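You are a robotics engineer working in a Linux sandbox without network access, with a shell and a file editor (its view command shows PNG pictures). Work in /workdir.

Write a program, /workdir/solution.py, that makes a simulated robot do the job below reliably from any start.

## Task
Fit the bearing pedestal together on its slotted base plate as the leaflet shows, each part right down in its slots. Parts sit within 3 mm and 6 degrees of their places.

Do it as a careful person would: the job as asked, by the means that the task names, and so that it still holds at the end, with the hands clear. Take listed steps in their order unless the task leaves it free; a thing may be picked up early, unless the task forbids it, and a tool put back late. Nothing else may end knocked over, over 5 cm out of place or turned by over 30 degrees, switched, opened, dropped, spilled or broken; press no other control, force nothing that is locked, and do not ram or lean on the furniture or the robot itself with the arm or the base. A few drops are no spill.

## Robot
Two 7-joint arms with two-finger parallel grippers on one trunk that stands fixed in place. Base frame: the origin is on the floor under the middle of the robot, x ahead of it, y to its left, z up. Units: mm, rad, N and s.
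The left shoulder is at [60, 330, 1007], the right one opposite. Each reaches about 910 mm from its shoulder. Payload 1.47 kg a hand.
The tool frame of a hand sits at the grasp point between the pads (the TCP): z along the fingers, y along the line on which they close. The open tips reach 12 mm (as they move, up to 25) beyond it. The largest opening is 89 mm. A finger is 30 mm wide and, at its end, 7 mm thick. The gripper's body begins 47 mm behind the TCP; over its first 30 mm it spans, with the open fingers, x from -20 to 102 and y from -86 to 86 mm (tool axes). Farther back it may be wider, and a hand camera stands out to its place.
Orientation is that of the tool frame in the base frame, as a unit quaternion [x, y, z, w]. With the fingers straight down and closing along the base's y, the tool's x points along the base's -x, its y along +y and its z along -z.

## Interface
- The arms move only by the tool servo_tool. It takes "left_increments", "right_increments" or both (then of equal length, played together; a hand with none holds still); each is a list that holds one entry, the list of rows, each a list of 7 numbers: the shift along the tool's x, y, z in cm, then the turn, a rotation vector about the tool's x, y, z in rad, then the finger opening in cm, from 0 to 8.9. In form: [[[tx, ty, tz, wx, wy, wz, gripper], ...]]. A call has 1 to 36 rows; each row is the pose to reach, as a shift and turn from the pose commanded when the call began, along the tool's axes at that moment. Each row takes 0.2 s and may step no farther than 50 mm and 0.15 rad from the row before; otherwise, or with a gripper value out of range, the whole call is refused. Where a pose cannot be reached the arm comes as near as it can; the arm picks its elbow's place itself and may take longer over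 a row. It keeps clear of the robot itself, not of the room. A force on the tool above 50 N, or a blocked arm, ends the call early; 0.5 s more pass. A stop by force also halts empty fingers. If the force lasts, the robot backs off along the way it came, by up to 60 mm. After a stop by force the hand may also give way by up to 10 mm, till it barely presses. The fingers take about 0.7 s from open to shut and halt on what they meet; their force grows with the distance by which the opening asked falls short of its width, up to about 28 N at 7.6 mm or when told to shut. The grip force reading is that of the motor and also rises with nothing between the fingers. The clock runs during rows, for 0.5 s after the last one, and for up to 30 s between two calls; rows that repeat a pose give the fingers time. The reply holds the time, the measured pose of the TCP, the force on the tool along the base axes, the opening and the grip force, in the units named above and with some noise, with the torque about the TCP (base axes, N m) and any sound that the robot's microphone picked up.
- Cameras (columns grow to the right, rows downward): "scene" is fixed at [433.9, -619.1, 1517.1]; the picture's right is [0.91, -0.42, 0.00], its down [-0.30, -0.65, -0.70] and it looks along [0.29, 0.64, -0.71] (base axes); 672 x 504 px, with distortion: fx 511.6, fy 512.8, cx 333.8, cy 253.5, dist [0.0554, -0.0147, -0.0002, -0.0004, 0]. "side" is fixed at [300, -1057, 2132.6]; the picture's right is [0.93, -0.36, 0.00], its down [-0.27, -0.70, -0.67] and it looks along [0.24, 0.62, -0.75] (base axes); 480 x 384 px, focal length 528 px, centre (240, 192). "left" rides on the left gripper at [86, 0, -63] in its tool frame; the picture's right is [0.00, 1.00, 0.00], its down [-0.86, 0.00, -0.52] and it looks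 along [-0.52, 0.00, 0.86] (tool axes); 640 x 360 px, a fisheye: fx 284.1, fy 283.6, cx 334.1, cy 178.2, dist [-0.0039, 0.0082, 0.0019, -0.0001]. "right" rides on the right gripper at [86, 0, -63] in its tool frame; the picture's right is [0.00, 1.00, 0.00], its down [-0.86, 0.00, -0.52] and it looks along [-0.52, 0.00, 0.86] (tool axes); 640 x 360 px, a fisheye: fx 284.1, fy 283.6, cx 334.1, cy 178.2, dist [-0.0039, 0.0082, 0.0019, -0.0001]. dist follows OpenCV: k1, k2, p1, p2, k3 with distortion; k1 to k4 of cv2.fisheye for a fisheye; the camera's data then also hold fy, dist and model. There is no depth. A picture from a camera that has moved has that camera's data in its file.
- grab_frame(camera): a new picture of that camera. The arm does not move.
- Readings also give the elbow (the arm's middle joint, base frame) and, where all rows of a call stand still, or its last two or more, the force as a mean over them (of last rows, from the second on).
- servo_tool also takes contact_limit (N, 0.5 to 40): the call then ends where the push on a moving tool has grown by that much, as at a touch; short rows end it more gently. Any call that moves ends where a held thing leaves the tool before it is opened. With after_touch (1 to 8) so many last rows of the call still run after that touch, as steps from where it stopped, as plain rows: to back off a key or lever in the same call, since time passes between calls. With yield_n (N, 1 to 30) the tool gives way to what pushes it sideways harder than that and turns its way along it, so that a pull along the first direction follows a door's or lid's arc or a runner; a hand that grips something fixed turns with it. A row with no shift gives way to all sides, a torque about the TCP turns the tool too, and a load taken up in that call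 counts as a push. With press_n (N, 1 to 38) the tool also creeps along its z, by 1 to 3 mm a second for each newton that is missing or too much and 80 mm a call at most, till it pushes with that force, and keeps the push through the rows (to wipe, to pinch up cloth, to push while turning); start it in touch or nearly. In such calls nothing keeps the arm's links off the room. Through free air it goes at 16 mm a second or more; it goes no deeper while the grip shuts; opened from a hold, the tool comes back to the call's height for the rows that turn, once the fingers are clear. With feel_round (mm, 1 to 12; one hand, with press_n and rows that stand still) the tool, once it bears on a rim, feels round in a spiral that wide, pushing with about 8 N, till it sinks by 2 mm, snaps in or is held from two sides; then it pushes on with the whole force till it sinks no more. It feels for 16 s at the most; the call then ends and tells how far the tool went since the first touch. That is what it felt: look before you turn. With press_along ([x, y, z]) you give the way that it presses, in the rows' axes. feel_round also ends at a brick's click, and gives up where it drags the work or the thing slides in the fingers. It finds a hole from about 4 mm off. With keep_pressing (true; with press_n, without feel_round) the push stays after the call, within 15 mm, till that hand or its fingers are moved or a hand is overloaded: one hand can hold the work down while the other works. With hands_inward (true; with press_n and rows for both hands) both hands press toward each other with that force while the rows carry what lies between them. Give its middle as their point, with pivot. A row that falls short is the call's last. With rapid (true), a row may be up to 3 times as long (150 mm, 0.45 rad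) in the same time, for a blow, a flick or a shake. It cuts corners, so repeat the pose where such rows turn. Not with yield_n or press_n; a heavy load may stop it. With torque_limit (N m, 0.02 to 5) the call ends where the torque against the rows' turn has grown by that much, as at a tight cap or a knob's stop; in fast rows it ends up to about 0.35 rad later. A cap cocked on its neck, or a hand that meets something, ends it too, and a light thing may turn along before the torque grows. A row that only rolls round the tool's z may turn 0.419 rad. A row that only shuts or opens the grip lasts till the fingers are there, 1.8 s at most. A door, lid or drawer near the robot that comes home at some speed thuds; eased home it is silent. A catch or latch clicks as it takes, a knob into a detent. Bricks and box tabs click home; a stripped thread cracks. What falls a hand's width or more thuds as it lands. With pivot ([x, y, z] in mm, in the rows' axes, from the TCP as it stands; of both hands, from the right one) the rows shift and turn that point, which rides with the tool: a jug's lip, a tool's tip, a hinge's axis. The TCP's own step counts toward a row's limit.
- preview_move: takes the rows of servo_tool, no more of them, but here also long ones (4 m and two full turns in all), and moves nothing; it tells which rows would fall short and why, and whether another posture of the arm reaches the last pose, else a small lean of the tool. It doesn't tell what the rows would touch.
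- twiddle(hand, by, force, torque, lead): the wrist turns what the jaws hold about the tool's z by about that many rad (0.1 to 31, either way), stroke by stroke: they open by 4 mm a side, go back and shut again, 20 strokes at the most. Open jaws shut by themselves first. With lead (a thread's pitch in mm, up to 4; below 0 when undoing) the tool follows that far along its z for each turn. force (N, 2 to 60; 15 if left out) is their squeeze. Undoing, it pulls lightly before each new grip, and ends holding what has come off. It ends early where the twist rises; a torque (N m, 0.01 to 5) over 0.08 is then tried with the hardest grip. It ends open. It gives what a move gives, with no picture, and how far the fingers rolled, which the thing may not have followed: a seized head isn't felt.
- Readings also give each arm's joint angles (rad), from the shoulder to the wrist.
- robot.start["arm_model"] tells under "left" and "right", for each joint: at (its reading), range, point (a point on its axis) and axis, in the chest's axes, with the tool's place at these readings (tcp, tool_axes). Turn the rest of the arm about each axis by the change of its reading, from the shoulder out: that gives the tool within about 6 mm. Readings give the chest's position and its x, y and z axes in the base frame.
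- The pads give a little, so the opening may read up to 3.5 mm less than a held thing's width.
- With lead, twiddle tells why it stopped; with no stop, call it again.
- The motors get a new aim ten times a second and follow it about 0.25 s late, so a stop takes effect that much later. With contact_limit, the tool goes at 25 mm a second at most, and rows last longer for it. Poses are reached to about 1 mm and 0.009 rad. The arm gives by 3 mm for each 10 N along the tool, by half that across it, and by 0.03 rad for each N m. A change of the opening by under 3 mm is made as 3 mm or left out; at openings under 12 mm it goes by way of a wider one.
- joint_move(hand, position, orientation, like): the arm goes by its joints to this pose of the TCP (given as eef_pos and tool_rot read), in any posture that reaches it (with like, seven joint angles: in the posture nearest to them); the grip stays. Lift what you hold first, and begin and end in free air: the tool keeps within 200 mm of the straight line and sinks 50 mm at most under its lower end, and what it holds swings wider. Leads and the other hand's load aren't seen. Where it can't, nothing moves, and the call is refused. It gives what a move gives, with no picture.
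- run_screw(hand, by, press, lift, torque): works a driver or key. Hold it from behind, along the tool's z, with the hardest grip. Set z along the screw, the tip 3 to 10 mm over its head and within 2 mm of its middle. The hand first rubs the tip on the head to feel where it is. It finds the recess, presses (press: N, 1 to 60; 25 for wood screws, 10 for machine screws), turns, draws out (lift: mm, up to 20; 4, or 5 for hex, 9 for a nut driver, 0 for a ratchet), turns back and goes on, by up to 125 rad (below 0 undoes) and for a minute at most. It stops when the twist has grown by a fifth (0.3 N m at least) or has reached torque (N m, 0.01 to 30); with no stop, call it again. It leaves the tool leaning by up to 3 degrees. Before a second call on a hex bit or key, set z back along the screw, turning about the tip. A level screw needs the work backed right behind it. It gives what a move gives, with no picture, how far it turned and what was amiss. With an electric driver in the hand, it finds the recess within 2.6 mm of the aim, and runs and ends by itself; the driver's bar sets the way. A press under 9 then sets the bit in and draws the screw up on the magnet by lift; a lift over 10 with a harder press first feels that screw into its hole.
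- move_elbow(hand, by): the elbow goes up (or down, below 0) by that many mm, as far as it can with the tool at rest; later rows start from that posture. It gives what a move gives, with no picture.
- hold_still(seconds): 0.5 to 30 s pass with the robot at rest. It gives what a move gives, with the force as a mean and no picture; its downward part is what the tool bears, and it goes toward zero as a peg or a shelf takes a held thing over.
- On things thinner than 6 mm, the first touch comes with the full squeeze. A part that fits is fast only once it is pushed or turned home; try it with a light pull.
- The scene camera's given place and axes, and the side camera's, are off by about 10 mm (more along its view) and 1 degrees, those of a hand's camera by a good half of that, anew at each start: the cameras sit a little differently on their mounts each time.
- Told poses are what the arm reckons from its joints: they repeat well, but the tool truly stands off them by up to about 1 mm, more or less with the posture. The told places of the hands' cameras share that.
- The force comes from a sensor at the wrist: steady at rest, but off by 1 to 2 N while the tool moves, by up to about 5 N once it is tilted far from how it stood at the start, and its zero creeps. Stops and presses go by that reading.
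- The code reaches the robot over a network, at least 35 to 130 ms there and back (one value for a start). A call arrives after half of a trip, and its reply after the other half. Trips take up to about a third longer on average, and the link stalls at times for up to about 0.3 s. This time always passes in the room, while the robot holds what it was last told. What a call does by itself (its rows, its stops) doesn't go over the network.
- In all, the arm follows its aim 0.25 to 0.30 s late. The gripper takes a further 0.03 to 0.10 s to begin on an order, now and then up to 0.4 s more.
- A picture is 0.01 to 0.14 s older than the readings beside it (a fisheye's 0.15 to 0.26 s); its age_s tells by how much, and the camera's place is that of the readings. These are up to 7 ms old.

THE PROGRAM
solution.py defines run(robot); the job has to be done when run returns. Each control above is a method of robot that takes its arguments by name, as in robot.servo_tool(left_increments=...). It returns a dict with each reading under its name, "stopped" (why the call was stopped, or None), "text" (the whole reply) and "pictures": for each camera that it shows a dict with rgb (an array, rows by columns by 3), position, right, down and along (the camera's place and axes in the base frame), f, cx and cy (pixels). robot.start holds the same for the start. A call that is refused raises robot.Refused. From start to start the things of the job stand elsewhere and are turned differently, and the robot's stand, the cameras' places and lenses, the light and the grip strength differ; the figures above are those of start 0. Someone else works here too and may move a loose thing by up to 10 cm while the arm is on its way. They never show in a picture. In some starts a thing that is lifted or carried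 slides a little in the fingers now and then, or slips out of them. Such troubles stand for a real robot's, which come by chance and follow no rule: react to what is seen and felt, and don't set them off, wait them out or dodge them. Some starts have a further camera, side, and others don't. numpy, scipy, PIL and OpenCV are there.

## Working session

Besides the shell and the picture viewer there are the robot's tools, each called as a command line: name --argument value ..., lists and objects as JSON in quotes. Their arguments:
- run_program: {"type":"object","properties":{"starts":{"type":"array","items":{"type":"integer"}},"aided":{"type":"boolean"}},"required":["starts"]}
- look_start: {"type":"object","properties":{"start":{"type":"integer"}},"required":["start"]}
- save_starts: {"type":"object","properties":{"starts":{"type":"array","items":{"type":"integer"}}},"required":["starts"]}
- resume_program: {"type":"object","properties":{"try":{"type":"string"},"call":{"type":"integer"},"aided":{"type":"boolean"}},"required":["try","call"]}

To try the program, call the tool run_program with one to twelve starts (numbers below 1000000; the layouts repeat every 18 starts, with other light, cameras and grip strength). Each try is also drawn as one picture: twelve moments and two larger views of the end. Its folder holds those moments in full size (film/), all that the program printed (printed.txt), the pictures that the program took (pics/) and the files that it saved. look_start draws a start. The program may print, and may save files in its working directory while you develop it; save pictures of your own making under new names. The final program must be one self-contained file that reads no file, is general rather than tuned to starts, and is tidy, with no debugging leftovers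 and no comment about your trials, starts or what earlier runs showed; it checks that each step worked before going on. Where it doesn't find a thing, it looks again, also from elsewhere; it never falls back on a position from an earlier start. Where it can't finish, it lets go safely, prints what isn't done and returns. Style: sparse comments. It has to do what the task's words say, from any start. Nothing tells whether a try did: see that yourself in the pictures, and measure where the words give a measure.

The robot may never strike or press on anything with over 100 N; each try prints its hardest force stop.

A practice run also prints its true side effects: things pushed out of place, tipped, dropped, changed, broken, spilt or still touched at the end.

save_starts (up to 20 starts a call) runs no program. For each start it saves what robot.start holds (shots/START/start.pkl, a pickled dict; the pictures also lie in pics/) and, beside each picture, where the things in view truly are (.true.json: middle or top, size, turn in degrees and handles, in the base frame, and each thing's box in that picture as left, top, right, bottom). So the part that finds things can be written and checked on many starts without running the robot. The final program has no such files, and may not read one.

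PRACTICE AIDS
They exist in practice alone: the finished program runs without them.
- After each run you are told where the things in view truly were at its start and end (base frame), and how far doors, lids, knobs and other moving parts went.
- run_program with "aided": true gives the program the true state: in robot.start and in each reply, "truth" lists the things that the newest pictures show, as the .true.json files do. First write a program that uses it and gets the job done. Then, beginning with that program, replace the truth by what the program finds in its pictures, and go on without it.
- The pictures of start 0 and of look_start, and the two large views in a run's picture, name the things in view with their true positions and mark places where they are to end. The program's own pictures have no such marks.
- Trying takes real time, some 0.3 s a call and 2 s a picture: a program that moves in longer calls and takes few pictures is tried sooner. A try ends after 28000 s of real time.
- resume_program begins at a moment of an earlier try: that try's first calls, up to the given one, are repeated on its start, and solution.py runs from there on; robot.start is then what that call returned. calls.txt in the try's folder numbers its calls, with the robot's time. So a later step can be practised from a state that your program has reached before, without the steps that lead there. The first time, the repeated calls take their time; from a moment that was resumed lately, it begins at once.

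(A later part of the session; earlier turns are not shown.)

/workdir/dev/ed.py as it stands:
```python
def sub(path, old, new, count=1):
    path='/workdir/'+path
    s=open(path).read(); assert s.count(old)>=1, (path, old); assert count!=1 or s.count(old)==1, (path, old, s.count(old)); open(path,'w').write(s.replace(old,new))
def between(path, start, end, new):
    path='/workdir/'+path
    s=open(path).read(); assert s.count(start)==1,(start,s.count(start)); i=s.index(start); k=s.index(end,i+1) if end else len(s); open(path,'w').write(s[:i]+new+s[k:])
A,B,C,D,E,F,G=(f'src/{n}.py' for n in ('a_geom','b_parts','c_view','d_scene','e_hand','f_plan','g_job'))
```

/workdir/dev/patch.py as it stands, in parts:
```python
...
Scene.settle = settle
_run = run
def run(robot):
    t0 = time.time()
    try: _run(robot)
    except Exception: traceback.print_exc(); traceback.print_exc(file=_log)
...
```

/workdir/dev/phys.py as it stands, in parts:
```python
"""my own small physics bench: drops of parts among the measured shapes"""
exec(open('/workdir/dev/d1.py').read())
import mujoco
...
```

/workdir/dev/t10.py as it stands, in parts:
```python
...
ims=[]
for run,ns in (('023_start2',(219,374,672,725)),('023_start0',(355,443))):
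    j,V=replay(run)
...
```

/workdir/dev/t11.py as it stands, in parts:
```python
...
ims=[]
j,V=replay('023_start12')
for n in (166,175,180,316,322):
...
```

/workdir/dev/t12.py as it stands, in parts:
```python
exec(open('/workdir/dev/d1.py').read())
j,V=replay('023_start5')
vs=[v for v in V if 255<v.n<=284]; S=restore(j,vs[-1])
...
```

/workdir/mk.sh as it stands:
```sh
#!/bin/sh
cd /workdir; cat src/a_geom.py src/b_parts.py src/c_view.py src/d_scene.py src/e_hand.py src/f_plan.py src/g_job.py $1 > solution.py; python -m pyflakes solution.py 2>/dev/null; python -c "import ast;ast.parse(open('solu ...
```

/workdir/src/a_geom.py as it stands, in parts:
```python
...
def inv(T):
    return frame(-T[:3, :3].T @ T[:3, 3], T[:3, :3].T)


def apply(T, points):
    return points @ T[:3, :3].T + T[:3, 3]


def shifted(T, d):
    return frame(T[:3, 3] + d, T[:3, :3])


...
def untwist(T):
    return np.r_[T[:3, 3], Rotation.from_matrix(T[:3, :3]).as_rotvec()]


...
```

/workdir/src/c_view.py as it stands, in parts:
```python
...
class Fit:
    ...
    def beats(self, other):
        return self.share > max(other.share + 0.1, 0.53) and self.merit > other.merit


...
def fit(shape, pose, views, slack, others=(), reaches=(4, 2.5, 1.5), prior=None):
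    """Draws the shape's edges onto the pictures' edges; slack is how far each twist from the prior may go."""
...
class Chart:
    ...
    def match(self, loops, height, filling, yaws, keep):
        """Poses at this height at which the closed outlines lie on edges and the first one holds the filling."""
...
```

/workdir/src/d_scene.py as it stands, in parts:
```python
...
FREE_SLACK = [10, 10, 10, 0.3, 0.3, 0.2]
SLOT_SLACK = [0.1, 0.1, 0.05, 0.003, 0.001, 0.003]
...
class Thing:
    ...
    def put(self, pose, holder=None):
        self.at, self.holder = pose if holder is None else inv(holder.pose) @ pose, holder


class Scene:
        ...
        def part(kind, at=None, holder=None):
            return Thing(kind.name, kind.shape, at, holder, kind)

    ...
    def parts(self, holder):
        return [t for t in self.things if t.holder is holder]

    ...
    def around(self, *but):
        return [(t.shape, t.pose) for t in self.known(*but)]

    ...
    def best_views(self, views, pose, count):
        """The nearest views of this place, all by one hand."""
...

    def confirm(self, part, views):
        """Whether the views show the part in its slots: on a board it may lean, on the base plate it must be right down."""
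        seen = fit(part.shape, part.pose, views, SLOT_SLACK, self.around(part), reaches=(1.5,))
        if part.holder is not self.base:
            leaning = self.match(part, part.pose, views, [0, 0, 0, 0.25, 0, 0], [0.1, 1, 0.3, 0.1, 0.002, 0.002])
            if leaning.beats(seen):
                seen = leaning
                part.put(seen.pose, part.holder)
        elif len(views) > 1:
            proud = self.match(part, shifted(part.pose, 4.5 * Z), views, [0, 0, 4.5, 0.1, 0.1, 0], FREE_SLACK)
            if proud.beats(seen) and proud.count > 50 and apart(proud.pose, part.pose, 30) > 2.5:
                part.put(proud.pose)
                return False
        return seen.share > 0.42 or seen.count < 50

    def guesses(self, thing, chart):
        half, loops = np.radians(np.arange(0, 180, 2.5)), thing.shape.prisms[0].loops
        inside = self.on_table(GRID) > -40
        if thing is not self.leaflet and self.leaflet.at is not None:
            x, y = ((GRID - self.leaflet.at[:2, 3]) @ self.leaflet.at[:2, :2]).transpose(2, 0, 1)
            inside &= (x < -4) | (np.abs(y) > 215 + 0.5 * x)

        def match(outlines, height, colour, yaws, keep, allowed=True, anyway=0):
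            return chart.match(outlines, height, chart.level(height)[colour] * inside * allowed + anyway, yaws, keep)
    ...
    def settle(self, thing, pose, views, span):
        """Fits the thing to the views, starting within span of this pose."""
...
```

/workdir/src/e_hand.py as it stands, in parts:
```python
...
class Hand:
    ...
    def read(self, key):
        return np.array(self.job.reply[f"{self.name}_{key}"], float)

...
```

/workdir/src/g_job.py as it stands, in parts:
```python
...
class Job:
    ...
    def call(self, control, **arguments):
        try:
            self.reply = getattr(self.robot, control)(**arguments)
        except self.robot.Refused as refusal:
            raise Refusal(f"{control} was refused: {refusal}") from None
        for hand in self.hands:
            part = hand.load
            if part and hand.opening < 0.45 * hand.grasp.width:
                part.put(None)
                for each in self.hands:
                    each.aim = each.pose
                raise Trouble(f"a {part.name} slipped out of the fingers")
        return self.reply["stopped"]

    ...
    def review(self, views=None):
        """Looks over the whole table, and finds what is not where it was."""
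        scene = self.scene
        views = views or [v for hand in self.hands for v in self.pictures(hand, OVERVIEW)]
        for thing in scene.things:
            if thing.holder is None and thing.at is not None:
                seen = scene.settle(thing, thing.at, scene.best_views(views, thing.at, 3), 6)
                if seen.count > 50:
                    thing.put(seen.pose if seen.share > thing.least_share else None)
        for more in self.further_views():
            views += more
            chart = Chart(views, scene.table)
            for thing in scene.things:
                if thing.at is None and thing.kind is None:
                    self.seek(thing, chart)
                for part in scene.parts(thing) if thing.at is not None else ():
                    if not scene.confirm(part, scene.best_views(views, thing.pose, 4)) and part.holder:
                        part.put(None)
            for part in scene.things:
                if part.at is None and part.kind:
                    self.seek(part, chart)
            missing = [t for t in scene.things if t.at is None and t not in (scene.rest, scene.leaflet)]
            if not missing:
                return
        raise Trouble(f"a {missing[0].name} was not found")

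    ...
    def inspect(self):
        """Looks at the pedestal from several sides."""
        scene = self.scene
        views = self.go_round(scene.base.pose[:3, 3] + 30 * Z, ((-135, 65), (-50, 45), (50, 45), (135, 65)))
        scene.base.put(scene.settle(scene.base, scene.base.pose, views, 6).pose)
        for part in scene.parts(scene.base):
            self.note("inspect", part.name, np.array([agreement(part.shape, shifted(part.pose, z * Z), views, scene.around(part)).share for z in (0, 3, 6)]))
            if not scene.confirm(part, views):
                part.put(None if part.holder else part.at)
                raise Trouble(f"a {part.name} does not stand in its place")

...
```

View /workdir/pics/a.png

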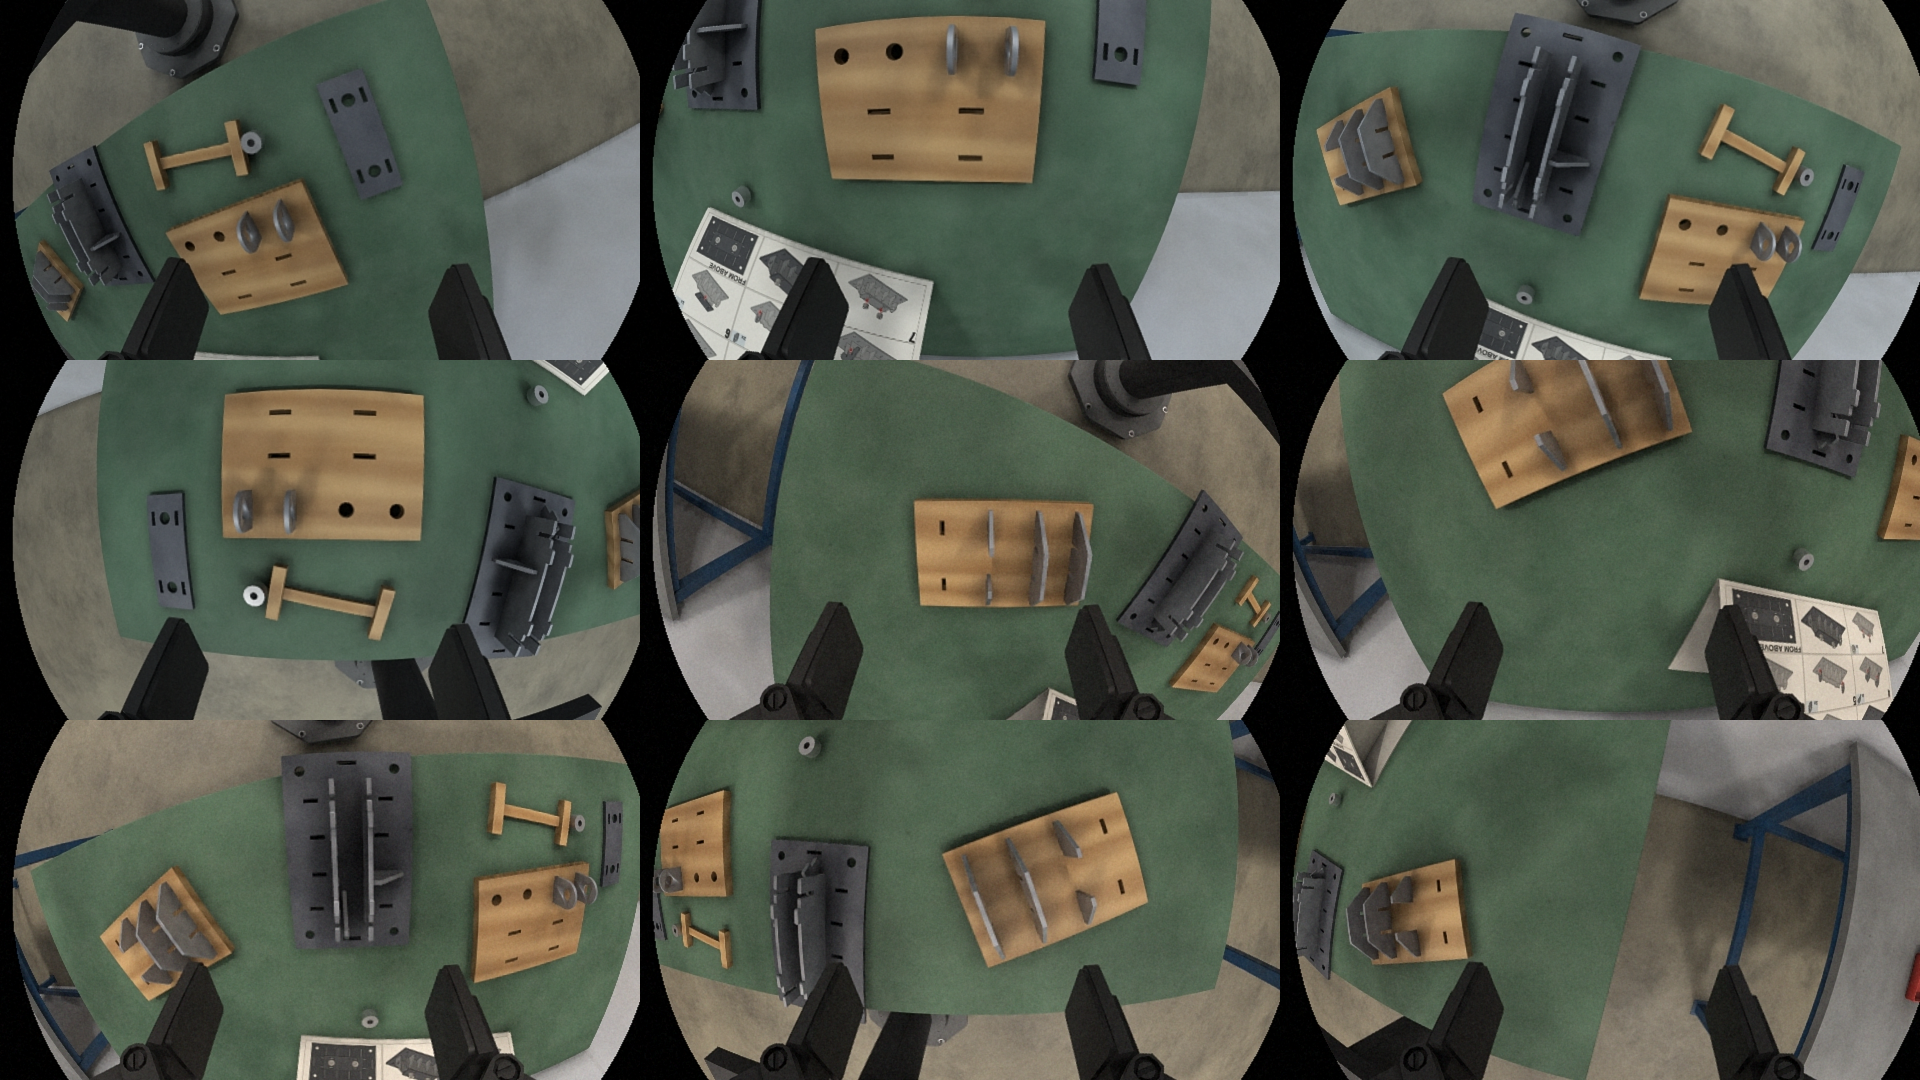

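```bash
cd /workdir; cat > dev/t14.py <<'EOF'
exec(open('/workdir/dev/d1.py').read())
j,V=replay('023_start5')
A=[v for v in V if 255<v.n<=284]; S=restore(j,[v for v in V if v.n<255][-1]); [t.put(None) for t in S.things if t.holder in j.hands]
for t in S.things:
    if t.holder is None and t.at is not None:
        f=S.settle(t,t.at,S.best_views(A,t.at,3),6); t.put(f.pose)
for g in S.things:
  if g.holder is not None:
    W=S.best_views(A,g.holder.pose,4); O=S.around(g)
    a=fit(g.shape,g.pose,W,SLOT_SLACK,O,reaches=(1.5,)); b=S.match(g, shifted(g.pose, 4.5 * Z), W, [0, 0, 4.5, 0.1, 0.1, 0], FREE_SLACK)
    print(g.name,g.holder.name,[v.n for v in W],round(a.share,2),a.count,round(b.share,2),b.count,untwist(inv(g.pose)@b.pose).round(2),S.confirm(g,W))
EOF
python dev/t14.py; cat /tmp/r0.txt
```

```text
web base plate [281, 284, 274] 0.7 814 0.7 815 [-0.43 -0.07  0.   -0.   -0.    0.  ] True
web base plate [281, 284, 274] 0.77 780 0.77 744 [-0.07 -0.49  0.04 -0.01  0.   -0.  ] True
lug large board [263, 269, 259] 0.79 314 0.78 353 [ 1.05 -0.06  0.94 -0.   -0.02  0.  ] True
lug large board [263, 269, 259] 0.76 293 0.68 314 [-1.84  0.24  1.44  0.    0.04 -0.  ] True
rib small board [278, 284, 274, 281] 0.76 713 0.74 725 [-0.31 -0.2  -0.22 -0.01  0.    0.  ] True
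rib small board [278, 284, 274, 281] 0.81 722 0.77 721 [-0.65 -0.73 -0.48 -0.01 -0.    0.  ] True
gusset small board [278, 284, 274, 281] 0.8 350 0.8 350 [ 0.26 -0.35 -0.61 -0.   -0.01 -0.  ] True
gusset small board [278, 284, 274, 281] 0.75 354 0.71 354 [ 0.8   0.62 -0.37  0.01 -0.   -0.01] True
gusset small board [278, 284, 274, 281] 0.07 361 0.2 429 [-0.53  0.56  6.88  0.    0.14 -0.08] False
gusset base plate [281, 284, 274] 0.78 82 0.89 75 [ 0.44  0.06 -4.28 -0.01  0.01 -0.  ] False
20 top plate tilt base+,plate True ['S38>31', 'S38>31', 'S38>30', 'S38>31', 'S38>32'] 18s
58 gusset flat board,board+ True ['S99>74'] 1s
62 gusset flat  True ['P35>33'] 1s
78 web tilt board,board+ True ['S38>11', 'S168>21!'] 24s
104 web flat base True ['S38>23', 'S73>68'] 4s
114 gusset flat board True ['S129>114'] 1s
170 rib tilt boss True ['S129>109'] 1s
```

```bash
cd /workdir; python - <<'EOF'
exec(open('/workdir/dev/ed.py').read())
between(D,'    def confirm(','    def guesses(','''    def confirm(self, part, views):
        """False where the views tell that the part is not in its slots; on a board it may lean in them."""
        seen = fit(part.shape, part.pose, views, SLOT_SLACK, self.around(part), reaches=(1.5,))
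        if part.holder is not self.base:
            leaning = self.match(part, part.pose, views, [0, 0, 0, 0.25, 0, 0], [0.1, 1, 0.3, 0.1, 0.002, 0.002])
            if leaning.beats(seen):
                seen = leaning
                part.put(seen.pose, part.holder)
        return seen.share > 0.42 or seen.count < 50

    def proud(self, part, views):
        """The pose of a fitted part where views from all sides show that it is not right down."""
        down = fit(part.shape, part.pose, views, SLOT_SLACK, self.around(part), reaches=(1.5,))
        up = self.match(part, shifted(part.pose, 4.5 * Z), views, [0, 0, 4.5, 0.1, 0.1, 0], [0.5, 0.5, 5, 0.1, 0.1, 0.01])
        rise = (apply(up.pose, part.shape.points) - apply(part.pose, part.shape.points))[:, 2].max()
        return up.pose if up.beats(down) and up.count > 50 and rise > 2.5 else None

''')
sub(G,'''            if not scene.confirm(part, views):
                part.put(None if part.holder else part.at)
''','''            proud = scene.proud(part, views)
            if proud is not None or not scene.confirm(part, views):
                part.put(proud)
''')
sub(G,''' and part.holder:
                        part.put(None)''',''':
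                        part.put(None)''')
EOF
./mk.sh dev/patch.py
cat > dev/t15.py <<'EOF'
exec(open('/workdir/dev/d1.py').read())
for run in ('023_start0','023_start1','023_start2'):
    j,V=replay(run); A=V[-4:]; S=restore(j,A[-1]); S.base.put(S.settle(S.base,S.base.pose,A,6).pose); t0=time.time()
    out=[]
    for p in S.parts(S.base):
        r=[S.proud(p,A) is not None]
        at=p.at; p.at=shifted(at,-4*Z); r.append(S.proud(p,A) is not None); p.at=at
        out.append(f'{p.name} {r}')
    print(run,out,time.time()-t0)
EOF
python dev/t15.py; cat /tmp/r0.txt
```

```text
2057 solution.py
023_start0 ['top plate [False, True]', 'boss [False, True]', 'boss [False, True]', 'web [False, False]', 'web [False, True]', 'lug [False, True]', 'lug [False, True]', 'rib [False, True]', 'rib [False, True]', 'gusset [False, True]', 'gusset [False, True]', 'gusset [False, True]', 'gusset [False, True]'] 2.241532564163208
023_start1 ['top plate [False, True]', 'boss [False, True]', 'boss [False, True]', 'web [False, True]', 'web [False, True]', 'lug [False, True]', 'lug [False, True]', 'rib [False, True]', 'rib [False, False]', 'gusset [False, True]', 'gusset [False, True]', 'gusset [False, True]', 'gusset [False, True]'] 2.410555362701416
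023_start2 ['top plate [False, True]', 'boss [False, True]', 'boss [False, True]', 'web [False, True]', 'web [False, False]', 'lug [False, False]', 'lug [False, True]', 'rib [False, True]', 'rib [False, True]', 'gusset [False, True]', 'gusset [False, True]', 'gusset [False, True]', 'gusset [False, True]'] 2.411733627319336
20 top plate tilt base+,plate True ['S38>31', 'S38>31', 'S38>30', 'S38>31', 'S38>32'] 18s
58 gusset flat board,board+ True ['S99>74'] 1s
62 gusset flat  True ['P35>33'] 1s
78 web tilt board,board+ True ['S38>11', 'S168>21!'] 24s
104 web flat base True ['S38>23', 'S73>68'] 4s
114 gusset flat board True ['S129>114'] 1s
170 rib tilt boss True ['S129>109'] 1s
210 web tilt base,base+ True ['S38>11', 'S53>46', 'S53>48', 'S38>34'] 31s
240 gusset flat base True ['S39>35'] 1s
266 gusset flat board True ['S101>69'] 1s
272 rib flat board True ['S53>48', 'S39>27'] 7s
```

```bash
cd /workdir; python - <<'EOF'
exec(open('/workdir/dev/ed.py').read())
P='dev/patch.py'
sub(P,"h.job.reply.get('truth')), _views)","_truth[0]), _views)")
sub(P,'''_run = run
def run(robot):
    t0 = time.time()
    try: _run(robot)''','''_truth = [None]
class _Proxy:
    def __init__(s, r): s._r = r
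    def __getattr__(s, n): return getattr(s._r, n)
    def grab_frame(s, **k):
        r = s._r.grab_frame(**k); _truth[0] = r.get('truth'); return r
_run = run
def run(robot):
    t0 = time.time()
    try: _run(_Proxy(robot))''')
EOF
./mk.sh dev/patch.py; sleep 100; cat /tmp/r0.txt | tail -n +12
```

```text
2066 solution.py
288 web tilt base,base+ True ['S73>46', 'S98>35', 'S99>91'] 35s
300 rib flat base True ['S53>42'] 2s
314 web flat base True ['S73>67', 'S42>35'] 4s
322 gusset tilt CHANNEL False ['none'] 25s
344 gusset tilt board,board+ True ['S98>74'] 1s
346 gusset flat board,board+ True ['S169>38!'] 2s
372 gusset flat base True ['S53>51'] 2s
374 gusset flat  True ['S39>35'] 1s
396 gusset flat board True ['S55>39'] 2s
400 gusset flat base True ['S39>36'] 2s
426 gusset tilt board,board+ True ['S168>121'] 2s
428 rib tilt base,board True ['S38>28'] 1s
430 rib flat base,base+,board True ['S56>42'] 1s
452 gusset tilt CHANNEL True ['S128>118'] 1s
458 lug flat board True ['P95>91'] 1s
```

```bash
cd /workdir; (python dev/rescue.py 1 > /tmp/r1.txt 2>&1 &)
```

```text
(no output)
```

run_program --starts '[6,7,8,10,11,13,14,15]' --aided true

```text
start 6: the program ran to its end; ended at 2812 s after 1101 calls; force stops 0; side effects: none; picture: runs/024_start6/film.png
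truly, at the start (base frame, mm): slotted base plate middle [604.0, -31.0, 744.0], turned -14.0 degrees; long web plate middle [726.0, 242.0, 788.0], turned -99.0 degrees; cross rib middle [580.0, -246.0, 784.0], turned 29.0 degrees; lifting lug middle [630.0, 338.0, 780.0], turned -9.0 degrees; round boss middle [766.0, 39.0, 752.0], turned 13.0 degrees; long web plate middle [677.0, 250.0, 788.0], turned -99.0 degrees; cross rib middle [606.0, -291.0, 784.0], turned 29.0 degrees; lifting lug middle [622.0, 289.0, 780.0], turned -9.0 degrees; round boss middle [668.0, -31.0, 760.0], turned 42.0 degrees; gusset middle [673.0, -322.0, 779.0], turned 29.0 degrees; gusset middle [703.0, -375.0, 779.0], turned 29.0 degrees; gusset middle [597.0, -365.0, 779.0], turned -151.0 degrees; gusset middle [627.0, -417.0, 779.0], turned -151.0 degrees; top plate middle [577.0, 96.0, 758.0], turned 55.0 degrees; plate rest middle [490.0, 215.0, 748.0], turned -90.0 degrees; small parts board middle [625.0, -326.0, 749.0], turned -61.0 degrees
truly, at the end (base frame, mm): slotted base plate middle [547.0, -8.0, 744.0], turned -13.0 degrees; long web plate middle [552.0, 11.0, 778.0], turned -13.0 degrees; cross rib middle [616.0, -23.0, 774.0], turned 77.0 degrees; lifting lug middle [434.0, 18.0, 770.0], turned 78.0 degrees; round boss middle [766.0, 39.0, 752.0], turned 13.0 degrees; long web plate middle [543.0, -26.0, 778.0], turned -13.0 degrees; cross rib middle [479.0, 8.0, 774.0], turned 77.0 degrees; lifting lug middle [660.0, -34.0, 770.0], turned -103.0 degrees; round boss middle [540.0, -160.0, 752.0], turned -23.0 degrees; gusset middle [580.0, 30.0, 769.0], turned 77.0 degrees; gusset middle [514.0, -45.0, 769.0], turned -103.0 degrees; gusset middle [561.0, -56.0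, 769.0], turned -103.0 degrees; gusset middle [533.0, 40.0, 769.0], turned 77.0 degrees; top plate middle [541.0, -17.0, 819.0], turned -22.0 degrees; plate rest middle [490.0, 215.0, 748.0], turned -90.0 degrees; large parts board middle [668.0, 251.0, 749.0], turned -99.0 degrees
a top plate slipped out of the fingers; looking again
a top plate slipped out of the fingers; looking again
solution.py:653: RuntimeWarning: overflow encountered in square
  return np.dstack([np.exp(-0.5 * (gaps / 1.4) ** 2) * telling, telling])
a top plate was not found; looking again
Traceback (most recent call last):
  File "solution.py", line 2044, in run
    try: _run(_Proxy(robot))
         ~~~~^^^^^^^^^^^^^^^
  File "solution.py", line 1969, in run
    job.assemble()
    ~~~~~~~~~~~~^^
  File "solution.py", line 1935, in assemble
    self.take_stock()
    ~~~~~~~~~~~~~~~^^
  File "solution.py", line 2007, in g
    try: r = f(s, *a, **k)
             ~^^^^^^^^^^^^
  File "solution.py", line 1927, in take_stock
    self.review()
    ~~~~~~~~~~~^^
  File "solution.py", line 2007, in g
    try: r = f(s, *a, **k)
             ~^^^^^^^^^^^^
  File "solution.py", line 1601, in review
    self.seek(part, chart)
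    ~~~~~~~~~^^^^^^^^^^^^^
  File "solution.py", line 2007, in g
    try: r = f(s, *a, **k)
             ~^^^^^^^^^^^^
  File "solution.py", line 1619, in seek
    if self.look_closer(thing, seen.pose):
       ~~~~~~~~~~~~~~~~^^^^^^^^^^^^^^^^^^
  File "solution.py", line 2007, in g
    try: r = f(s, *a, **k)
             ~^^^^^^^^^^^^
  File "solution.py", line 1624, in look_closer
    scene, views = self.scene, self.go_round(apply(pose, part.shape.middle))
                               ~~~~~~~~~~~~~^^^^^^^^^^^^^^^^^^^^^^^^^^^^^^^^
  File "solution.py", line 1526, in go_round
    views.append(hand.look())
                 ~~~~~~~~~^^
  File "solution.py", line 1999, in look
    v = _look(h); _n[0] += 1; v.n = _n[0]
  File "solution.py", line 1155, in look
    self.job.call("hold_still", seconds=0.5)
    ~~~~~~~~~~~~~^^^^^^^^^^^^^^^^^^^^^^^^^^^
  File "solution.py", line 1992, in call
    if time.time() - _t0 > 5400 or _n[0] > 1800: raise RuntimeError('dev guard')
                                                 ^^^^^^^^^^^^^^^^^^^^^^^^^^^^^^^
RuntimeError: dev guard

start 7: the program ran to its end; ended at 2198 s after 1045 calls; force stops 0; side effects: none; picture: runs/024_start7/film.png
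truly, at the start (base frame, mm): slotted base plate middle [601.0, 41.0, 744.0], turned -173.0 degrees; long web plate middle [721.0, 361.0, 788.0], turned -107.0 degrees; cross rib middle [656.0, -104.0, 784.0], turned -7.0 degrees; lifting lug middle [640.0, 470.0, 780.0], turned -17.0 degrees; round boss middle [578.0, 206.0, 752.0], turned -18.0 degrees; long web plate middle [673.0, 376.0, 788.0], turned -107.0 degrees; cross rib middle [649.0, -155.0, 784.0], turned -7.0 degrees; lifting lug middle [625.0, 422.0, 780.0], turned -17.0 degrees; round boss middle [657.0, 177.0, 752.0], turned -171.0 degrees; gusset middle [685.0, -220.0, 779.0], turned -7.0 degrees; gusset middle [678.0, -280.0, 779.0], turned -7.0 degrees; gusset middle [599.0, -210.0, 779.0], turned 173.0 degrees; gusset middle [592.0, -269.0, 779.0], turned 173.0 degrees; top plate middle [438.0, 199.0, 744.0], turned -69.0 degrees; plate rest middle [490.0, 365.0, 748.0], turned -90.0 degrees; small parts board middle [645.0, -195.0, 749.0], turned -97.0 degrees
truly, at the end (base frame, mm): slotted base plate middle [583.0, 33.0, 744.0], turned -175.0 degrees; long web plate middle [585.0, 14.0, 778.0], turned 5.0 degrees; cross rib middle [653.0, 39.0, 774.0], turned -85.0 degrees; lifting lug middle [468.0, 23.0, 770.0], turned 95.0 degrees; round boss middle [537.0, 29.0, 821.0], turned -13.0 degrees; long web plate middle [582.0, 52.0, 778.0], turned 5.0 degrees; cross rib middle [513.0, 27.0, 774.0], turned 95.0 degrees; lifting lug middle [699.0, 43.0, 770.0], turned -85.0 degrees; round boss middle [631.0, 37.0, 821.0], turned -16.0 degrees; gusset middle [603.0, 79.0, 769.0], turned 95.0 degrees; gusset middle [611.0, -8.0, 769.0], turned -85.0 degrees; gusset middle [555.0, 75.0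, 769.0], turned 95.0 degrees; gusset middle [563.0, -12.0, 769.0], turned -85.0 degrees; top plate middle [584.0, 33.0, 812.0], turned 5.0 degrees; plate rest middle [490.0, 365.0, 748.0], turned -90.0 degrees; large parts board middle [665.0, 378.0, 749.0], turned -108.0 degrees
a web slipped out of the fingers; looking again
the right hand met something; looking again
the right hand met something; looking again
the right hand met something; looking again
the gusset is not where it was; looking again
a gusset does not stand in its place; looking again

start 8: the program ran to its end; ended at 405 s after 160 calls; force stops 0; side effects: none; picture: runs/024_start8/film.png
truly, at the start (base frame, mm): slotted base plate middle [581.0, 65.0, 744.0], turned 176.0 degrees; long web plate middle [734.0, 367.0, 788.0], turned -87.0 degrees; cross rib middle [668.0, -80.0, 784.0], turned 6.0 degrees; lifting lug middle [621.0, 443.0, 780.0], turned 3.0 degrees; round boss middle [647.0, 193.0, 752.0], turned -31.0 degrees; long web plate middle [684.0, 365.0, 788.0], turned -87.0 degrees; cross rib middle [673.0, -132.0, 784.0], turned 6.0 degrees; lifting lug middle [623.0, 393.0, 780.0], turned 3.0 degrees; round boss middle [497.0, 473.0, 752.0], turned -149.0 degrees; gusset middle [723.0, -187.0, 779.0], turned 6.0 degrees; gusset middle [729.0, -247.0, 779.0], turned 6.0 degrees; gusset middle [636.0, -196.0, 779.0], turned -174.0 degrees; gusset middle [642.0, -255.0, 779.0], turned -174.0 degrees; top plate middle [420.0, 252.0, 760.0], turned -28.0 degrees; plate rest middle [455.0, 307.0, 748.0], turned -100.0 degrees; small parts board middle [677.0, -171.0, 749.0], turned -84.0 degrees
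truly, at the end (base frame, mm): slotted base plate middle [581.0, 65.0, 744.0], turned 176.0 degrees; long web plate middle [734.0, 367.0, 788.0], turned -87.0 degrees; cross rib middle [668.0, -80.0, 784.0], turned 6.0 degrees; lifting lug middle [621.0, 443.0, 780.0], turned 3.0 degrees; round boss middle [647.0, 193.0, 752.0], turned -31.0 degrees; long web plate middle [684.0, 365.0, 788.0], turned -87.0 degrees; cross rib middle [673.0, -132.0, 784.0], turned 6.0 degrees; lifting lug middle [623.0, 393.0, 780.0], turned 3.0 degrees; round boss middle [497.0, 473.0, 752.0], turned -149.0 degrees; gusset middle [723.0, -187.0, 779.0], turned 6.0 degrees; gusset middle [729.0, -247.0, 779.0], turned 6.0 degrees; gusset middle [636.0, -196.0, 779.0], turned -174.0 degrees; gusset middle [642.0, -255.0, 779.0], turned -174.0 degrees; top plate middle [420.0, 252.0, 760.0], turned -28.0 degrees; plate rest middle [455.0, 307.0, 748.0], turned -100.0 degrees; large parts board middle [676.0, 365.0, 749.0], turned -87.0 degrees
solution.py:653: RuntimeWarning: overflow encountered in square
  return np.dstack([np.exp(-0.5 * (gaps / 1.4) ** 2) * telling, telling])
Not finished: a top plate was not found. Still to fit: web, gusset, rib, lug, top plate, boss.

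start 10: the program ran to its end; ended at 415 s after 161 calls; force stops 0; side effects: none; picture: runs/024_start10/film.png
truly, at the start (base frame, mm): slotted base plate middle [732.0, 159.0, 744.0], turned -170.0 degrees; long web plate middle [822.0, 435.0, 788.0], turned -75.0 degrees; cross rib middle [654.0, -45.0, 784.0], turned 20.0 degrees; lifting lug middle [695.0, 484.0, 780.0], turned 15.0 degrees; round boss middle [503.0, 296.0, 752.0], turned -56.0 degrees; long web plate middle [774.0, 422.0, 788.0], turned -75.0 degrees; cross rib middle [671.0, -94.0, 784.0], turned 20.0 degrees; lifting lug middle [708.0, 435.0, 780.0], turned 15.0 degrees; round boss middle [709.0, 167.0, 760.0], turned 34.0 degrees; gusset middle [733.0, -135.0, 779.0], turned 20.0 degrees; gusset middle [753.0, -192.0, 779.0], turned 20.0 degrees; gusset middle [651.0, -165.0, 779.0], turned -160.0 degrees; gusset middle [671.0, -221.0, 779.0], turned -160.0 degrees; top plate middle [588.0, 487.0, 760.0], turned -82.0 degrees; plate rest middle [583.0, 419.0, 748.0], turned -100.0 degrees
truly, at the end (base frame, mm): slotted base plate middle [732.0, 159.0, 744.0], turned -170.0 degrees; long web plate middle [822.0, 435.0, 788.0], turned -75.0 degrees; cross rib middle [654.0, -45.0, 784.0], turned 20.0 degrees; lifting lug middle [695.0, 484.0, 780.0], turned 15.0 degrees; round boss middle [503.0, 296.0, 752.0], turned -56.0 degrees; long web plate middle [774.0, 422.0, 788.0], turned -75.0 degrees; cross rib middle [671.0, -94.0, 784.0], turned 20.0 degrees; lifting lug middle [708.0, 435.0, 780.0], turned 15.0 degrees; round boss middle [709.0, 167.0, 760.0], turned 34.0 degrees; gusset middle [733.0, -135.0, 779.0], turned 20.0 degrees; gusset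 middle [753.0, -192.0, 779.0], turned 20.0 degrees; gusset middle [651.0, -165.0, 779.0], turned -160.0 degrees; gusset middle [671.0, -221.0, 779.0], turned -160.0 degrees; top plate middle [588.0, 487.0, 760.0], turned -82.0 degrees; plate rest middle [583.0, 419.0, 748.0], turned -100.0 degrees
solution.py:653: RuntimeWarning: overflow encountered in square
  return np.dstack([np.exp(-0.5 * (gaps / 1.4) ** 2) * telling, telling])
Not finished: a top plate was not found. Still to fit: web, gusset, rib, lug, top plate, boss.

start 11: the program ran to its end; ended at 862 s after 466 calls; force stops 0; side effects: none; picture: runs/024_start11/film.png
truly, at the start (base frame, mm): slotted base plate middle [561.0, 46.0, 744.0], turned -81.0 degrees; long web plate middle [717.0, 341.0, 788.0], turned -101.0 degrees; cross rib middle [510.0, -168.0, 784.0], turned 6.0 degrees; lifting lug middle [624.0, 440.0, 780.0], turned -11.0 degrees; round boss middle [708.0, 146.0, 752.0], turned -43.0 degrees; long web plate middle [668.0, 350.0, 788.0], turned -101.0 degrees; cross rib middle [516.0, -220.0, 784.0], turned 6.0 degrees; lifting lug middle [615.0, 390.0, 780.0], turned -11.0 degrees; round boss middle [714.0, -45.0, 752.0], turned -119.0 degrees; gusset middle [565.0, -275.0, 779.0], turned 6.0 degrees; gusset middle [572.0, -335.0, 779.0], turned 6.0 degrees; gusset middle [479.0, -284.0, 779.0], turned -174.0 degrees; gusset middle [485.0, -344.0, 779.0], turned -174.0 degrees; top plate middle [514.0, 131.0, 752.0], turned -25.0 degrees; plate rest middle [490.0, 315.0, 748.0], turned -90.0 degrees; small parts board middle [520.0, -260.0, 749.0], turned -84.0 degrees
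truly, at the end (base frame, mm): slotted base plate middle [555.0, 48.0, 744.0], turned -84.0 degrees; long web plate middle [574.0, 50.0, 778.0], turned -84.0 degrees; cross rib middle [562.0, -22.0, 774.0], turned -174.0 degrees; lifting lug middle [567.0, -68.0, 770.0], turned 6.0 degrees; round boss middle [560.0, 1.0, 821.0], turned -121.0 degrees; long web plate middle [536.0, 46.0, 778.0], turned -84.0 degrees; cross rib middle [549.0, 118.0, 774.0], turned 6.0 degrees; lifting lug middle [544.0, 163.0, 770.0], turned 5.0 degrees; round boss middle [551.0, 95.0, 821.0], turned -122.0 degrees; gusset middle [509.0, 68.0, 769.0], turned -174.0 degrees; gusset middle [596.0, 76.0, 769.0], turned 6.0 degrees; gusset middle [514.0, 20.0, 769.0], turned -174.0 degrees; gusset middle [601.0, 28.0, 769.0], turned 6.0 degrees; top plate middle [555.0, 48.0, 812.0], turned 96.0 degrees; plate rest middle [490.0, 315.0, 748.0], turned -90.0 degrees; small parts board middle [520.0, -260.0, 749.0], turned -84.0 degrees

start 13: the program ran to its end; ended at 920 s after 515 calls; force stops 0; side effects: none; picture: runs/024_start13/film.png
truly, at the start (base frame, mm): slotted base plate middle [640.0, 100.0, 744.0], turned 3.0 degrees; long web plate middle [765.0, 345.0, 788.0], turned -90.0 degrees; cross rib middle [613.0, -43.0, 784.0], turned 11.0 degrees; lifting lug middle [654.0, 425.0, 780.0], turned 0.0 degrees; round boss middle [691.0, 201.0, 752.0], turned -96.0 degrees; long web plate middle [715.0, 345.0, 788.0], turned -90.0 degrees; cross rib middle [623.0, -94.0, 784.0], turned 11.0 degrees; lifting lug middle [655.0, 375.0, 780.0], turned 0.0 degrees; round boss middle [739.0, 170.0, 760.0], turned -98.0 degrees; gusset middle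 [677.0, -145.0, 779.0], turned 11.0 degrees; gusset middle [689.0, -204.0, 779.0], turned 11.0 degrees; gusset middle [592.0, -162.0, 779.0], turned -169.0 degrees; gusset middle [603.0, -220.0, 779.0], turned -169.0 degrees; top plate middle [517.0, 248.0, 755.0], turned -115.0 degrees; small parts board middle [631.0, -134.0, 749.0], turned -79.0 degrees
truly, at the end (base frame, mm): slotted base plate middle [553.0, 80.0, 744.0], turned 2.0 degrees; long web plate middle [553.0, 99.0, 778.0], turned -178.0 degrees; cross rib middle [483.0, 77.0, 774.0], turned 92.0 degrees; lifting lug middle [669.0, 84.0, 770.0], turned -88.0 degrees; round boss middle [507.0, 78.0, 821.0], turned -125.0 degrees; long web plate middle [554.0, 61.0, 778.0], turned 2.0 degrees; cross rib middle [623.0, 82.0, 774.0], turned -88.0 degrees; lifting lug middle [437.0, 75.0, 770.0], turned 92.0 degrees; round boss middle [601.0, 81.0, 821.0], turned -156.0 degrees; gusset middle [527.0, 122.0, 769.0], turned 92.0 degrees; gusset middle [579.0, 37.0, 769.0], turned -88.0 degrees; gusset middle [575.0, 124.0, 769.0], turned 92.0 degrees; gusset middle [531.0, 35.0, 769.0], turned -88.0 degrees; top plate middle [554.0, 80.0, 812.0], turned 2.0 degrees; plate rest middle [560.0, 291.0, 748.0], turned -91.0 degrees

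start 14: the program ran to its end; ended at 869 s after 501 calls; force stops 0; side effects: none; picture: runs/024_start14/film.png
truly, at the start (base frame, mm): slotted base plate middle [623.0, 42.0, 744.0], turned -156.0 degrees; long web plate middle [757.0, 350.0, 788.0], turned -100.0 degrees; cross rib middle [703.0, -129.0, 784.0], turned 1.0 degrees; lifting lug middle [663.0, 448.0, 780.0], turned -10.0 degrees; round boss middle [657.0, 62.0, 760.0], turned 119.0 degrees; long web plate middle [708.0, 359.0, 788.0], turned -100.0 degrees; cross rib middle [704.0, -181.0, 784.0], turned 1.0 degrees; lifting lug middle [654.0, 399.0, 780.0], turned -10.0 degrees; round boss middle [782.0, 97.0, 752.0], turned 136.0 degrees; gusset middle [748.0, -241.0, 779.0], turned 1.0 degrees; gusset middle [749.0, -301.0, 779.0], turned 1.0 degrees; gusset middle [661.0, -242.0, 779.0], turned -179.0 degrees; gusset middle [662.0, -302.0, 779.0], turned -179.0 degrees; top plate middle [547.0, 127.0, 750.0], turned 87.0 degrees; plate rest middle [540.0, 315.0, 748.0], turned -90.0 degrees; small parts board middle [704.0, -221.0, 749.0], turned -89.0 degrees
truly, at the end (base frame, mm): slotted base plate middle [584.0, 23.0, 744.0], turned -156.0 degrees; long web plate middle [576.0, 40.0, 778.0], turned 24.0 degrees; cross rib middle [648.0, 51.0, 774.0], turned 114.0 degrees; lifting lug middle [478.0, -24.0, 770.0], turned -66.0 degrees; round boss middle [627.0, 42.0, 821.0], turned 83.0 degrees; long web plate middle [592.0, 6.0, 778.0], turned 24.0 degrees; cross rib middle [520.0, -6.0, 774.0], turned -66.0 degrees; lifting lug middle [690.0, 71.0, 770.0], turned -66.0 degrees; round boss middle [541.0, 4.0, 821.0], turned 136.0 degrees; gusset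 middle [544.0, 53.0, 769.0], turned 114.0 degrees; gusset middle [579.0, -27.0, 769.0], turned -66.0 degrees; gusset middle [623.0, -7.0, 769.0], turned -66.0 degrees; gusset middle [588.0, 72.0, 769.0], turned 114.0 degrees; top plate middle [584.0, 23.0, 812.0], turned 24.0 degrees; plate rest middle [540.0, 315.0, 748.0], turned -90.0 degrees

start 15: the program ran to its end; ended at 414 s after 160 calls; force stops 0; side effects: none; picture: runs/024_start15/film.png
truly, at the start (base frame, mm): slotted base plate middle [661.0, 14.0, 744.0], turned -23.0 degrees; long web plate middle [737.0, 292.0, 788.0], turned -92.0 degrees; cross rib middle [577.0, -181.0, 784.0], turned 18.0 degrees; lifting lug middle [630.0, 376.0, 780.0], turned -2.0 degrees; round boss middle [454.0, 195.0, 752.0], turned -61.0 degrees; long web plate middle [687.0, 294.0, 788.0], turned -92.0 degrees; cross rib middle [593.0, -231.0, 784.0], turned 18.0 degrees; lifting lug middle [628.0, 326.0, 780.0], turned -2.0 degrees; round boss middle [819.0, 404.0, 752.0], turned -145.0 degrees; gusset middle [654.0, -274.0, 779.0], turned 18.0 degrees; gusset middle [672.0, -331.0, 779.0], turned 18.0 degrees; gusset middle [571.0, -301.0, 779.0], turned -162.0 degrees; gusset middle [590.0, -358.0, 779.0], turned -162.0 degrees; top plate middle [462.0, 366.0, 760.0], turned 113.0 degrees; small parts board middle [606.0, -269.0, 749.0], turned -72.0 degrees; plate rest middle [499.0, 316.0, 748.0], turned -77.0 degrees
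truly, at the end (base frame, mm): slotted base plate middle [661.0, 14.0, 744.0], turned -23.0 degrees; long web plate middle [737.0, 292.0, 788.0], turned -92.0 degrees; cross rib middle [577.0, -181.0, 784.0], turned 18.0 degrees; lifting lug middle [630.0, 376.0, 780.0], turned -2.0 degrees; round boss middle [454.0, 195.0, 752.0], turned -61.0 degrees; long web plate middle [687.0, 294.0, 788.0], turned -92.0 degrees; cross rib middle [593.0, -231.0, 784.0], turned 18.0 degrees; lifting lug middle [628.0, 326.0, 780.0], turned -2.0 degrees; round boss middle [819.0, 404.0, 752.0], turned -145.0 degrees; gusset middle [654.0, -274.0, 779.0], turned 18.0 degrees; gusset middle [672.0, -331.0, 779.0], turned 18.0 degrees; gusset middle [571.0, -301.0, 779.0], turned -162.0 degrees; gusset middle [590.0, -358.0, 779.0], turned -162.0 degrees; top plate middle [462.0, 366.0, 760.0], turned 113.0 degrees; plate rest middle [499.0, 316.0, 748.0], turned -77.0 degrees
Not finished: a top plate was not found. Still to fit: web, gusset, rib, lug, top plate, boss.
```

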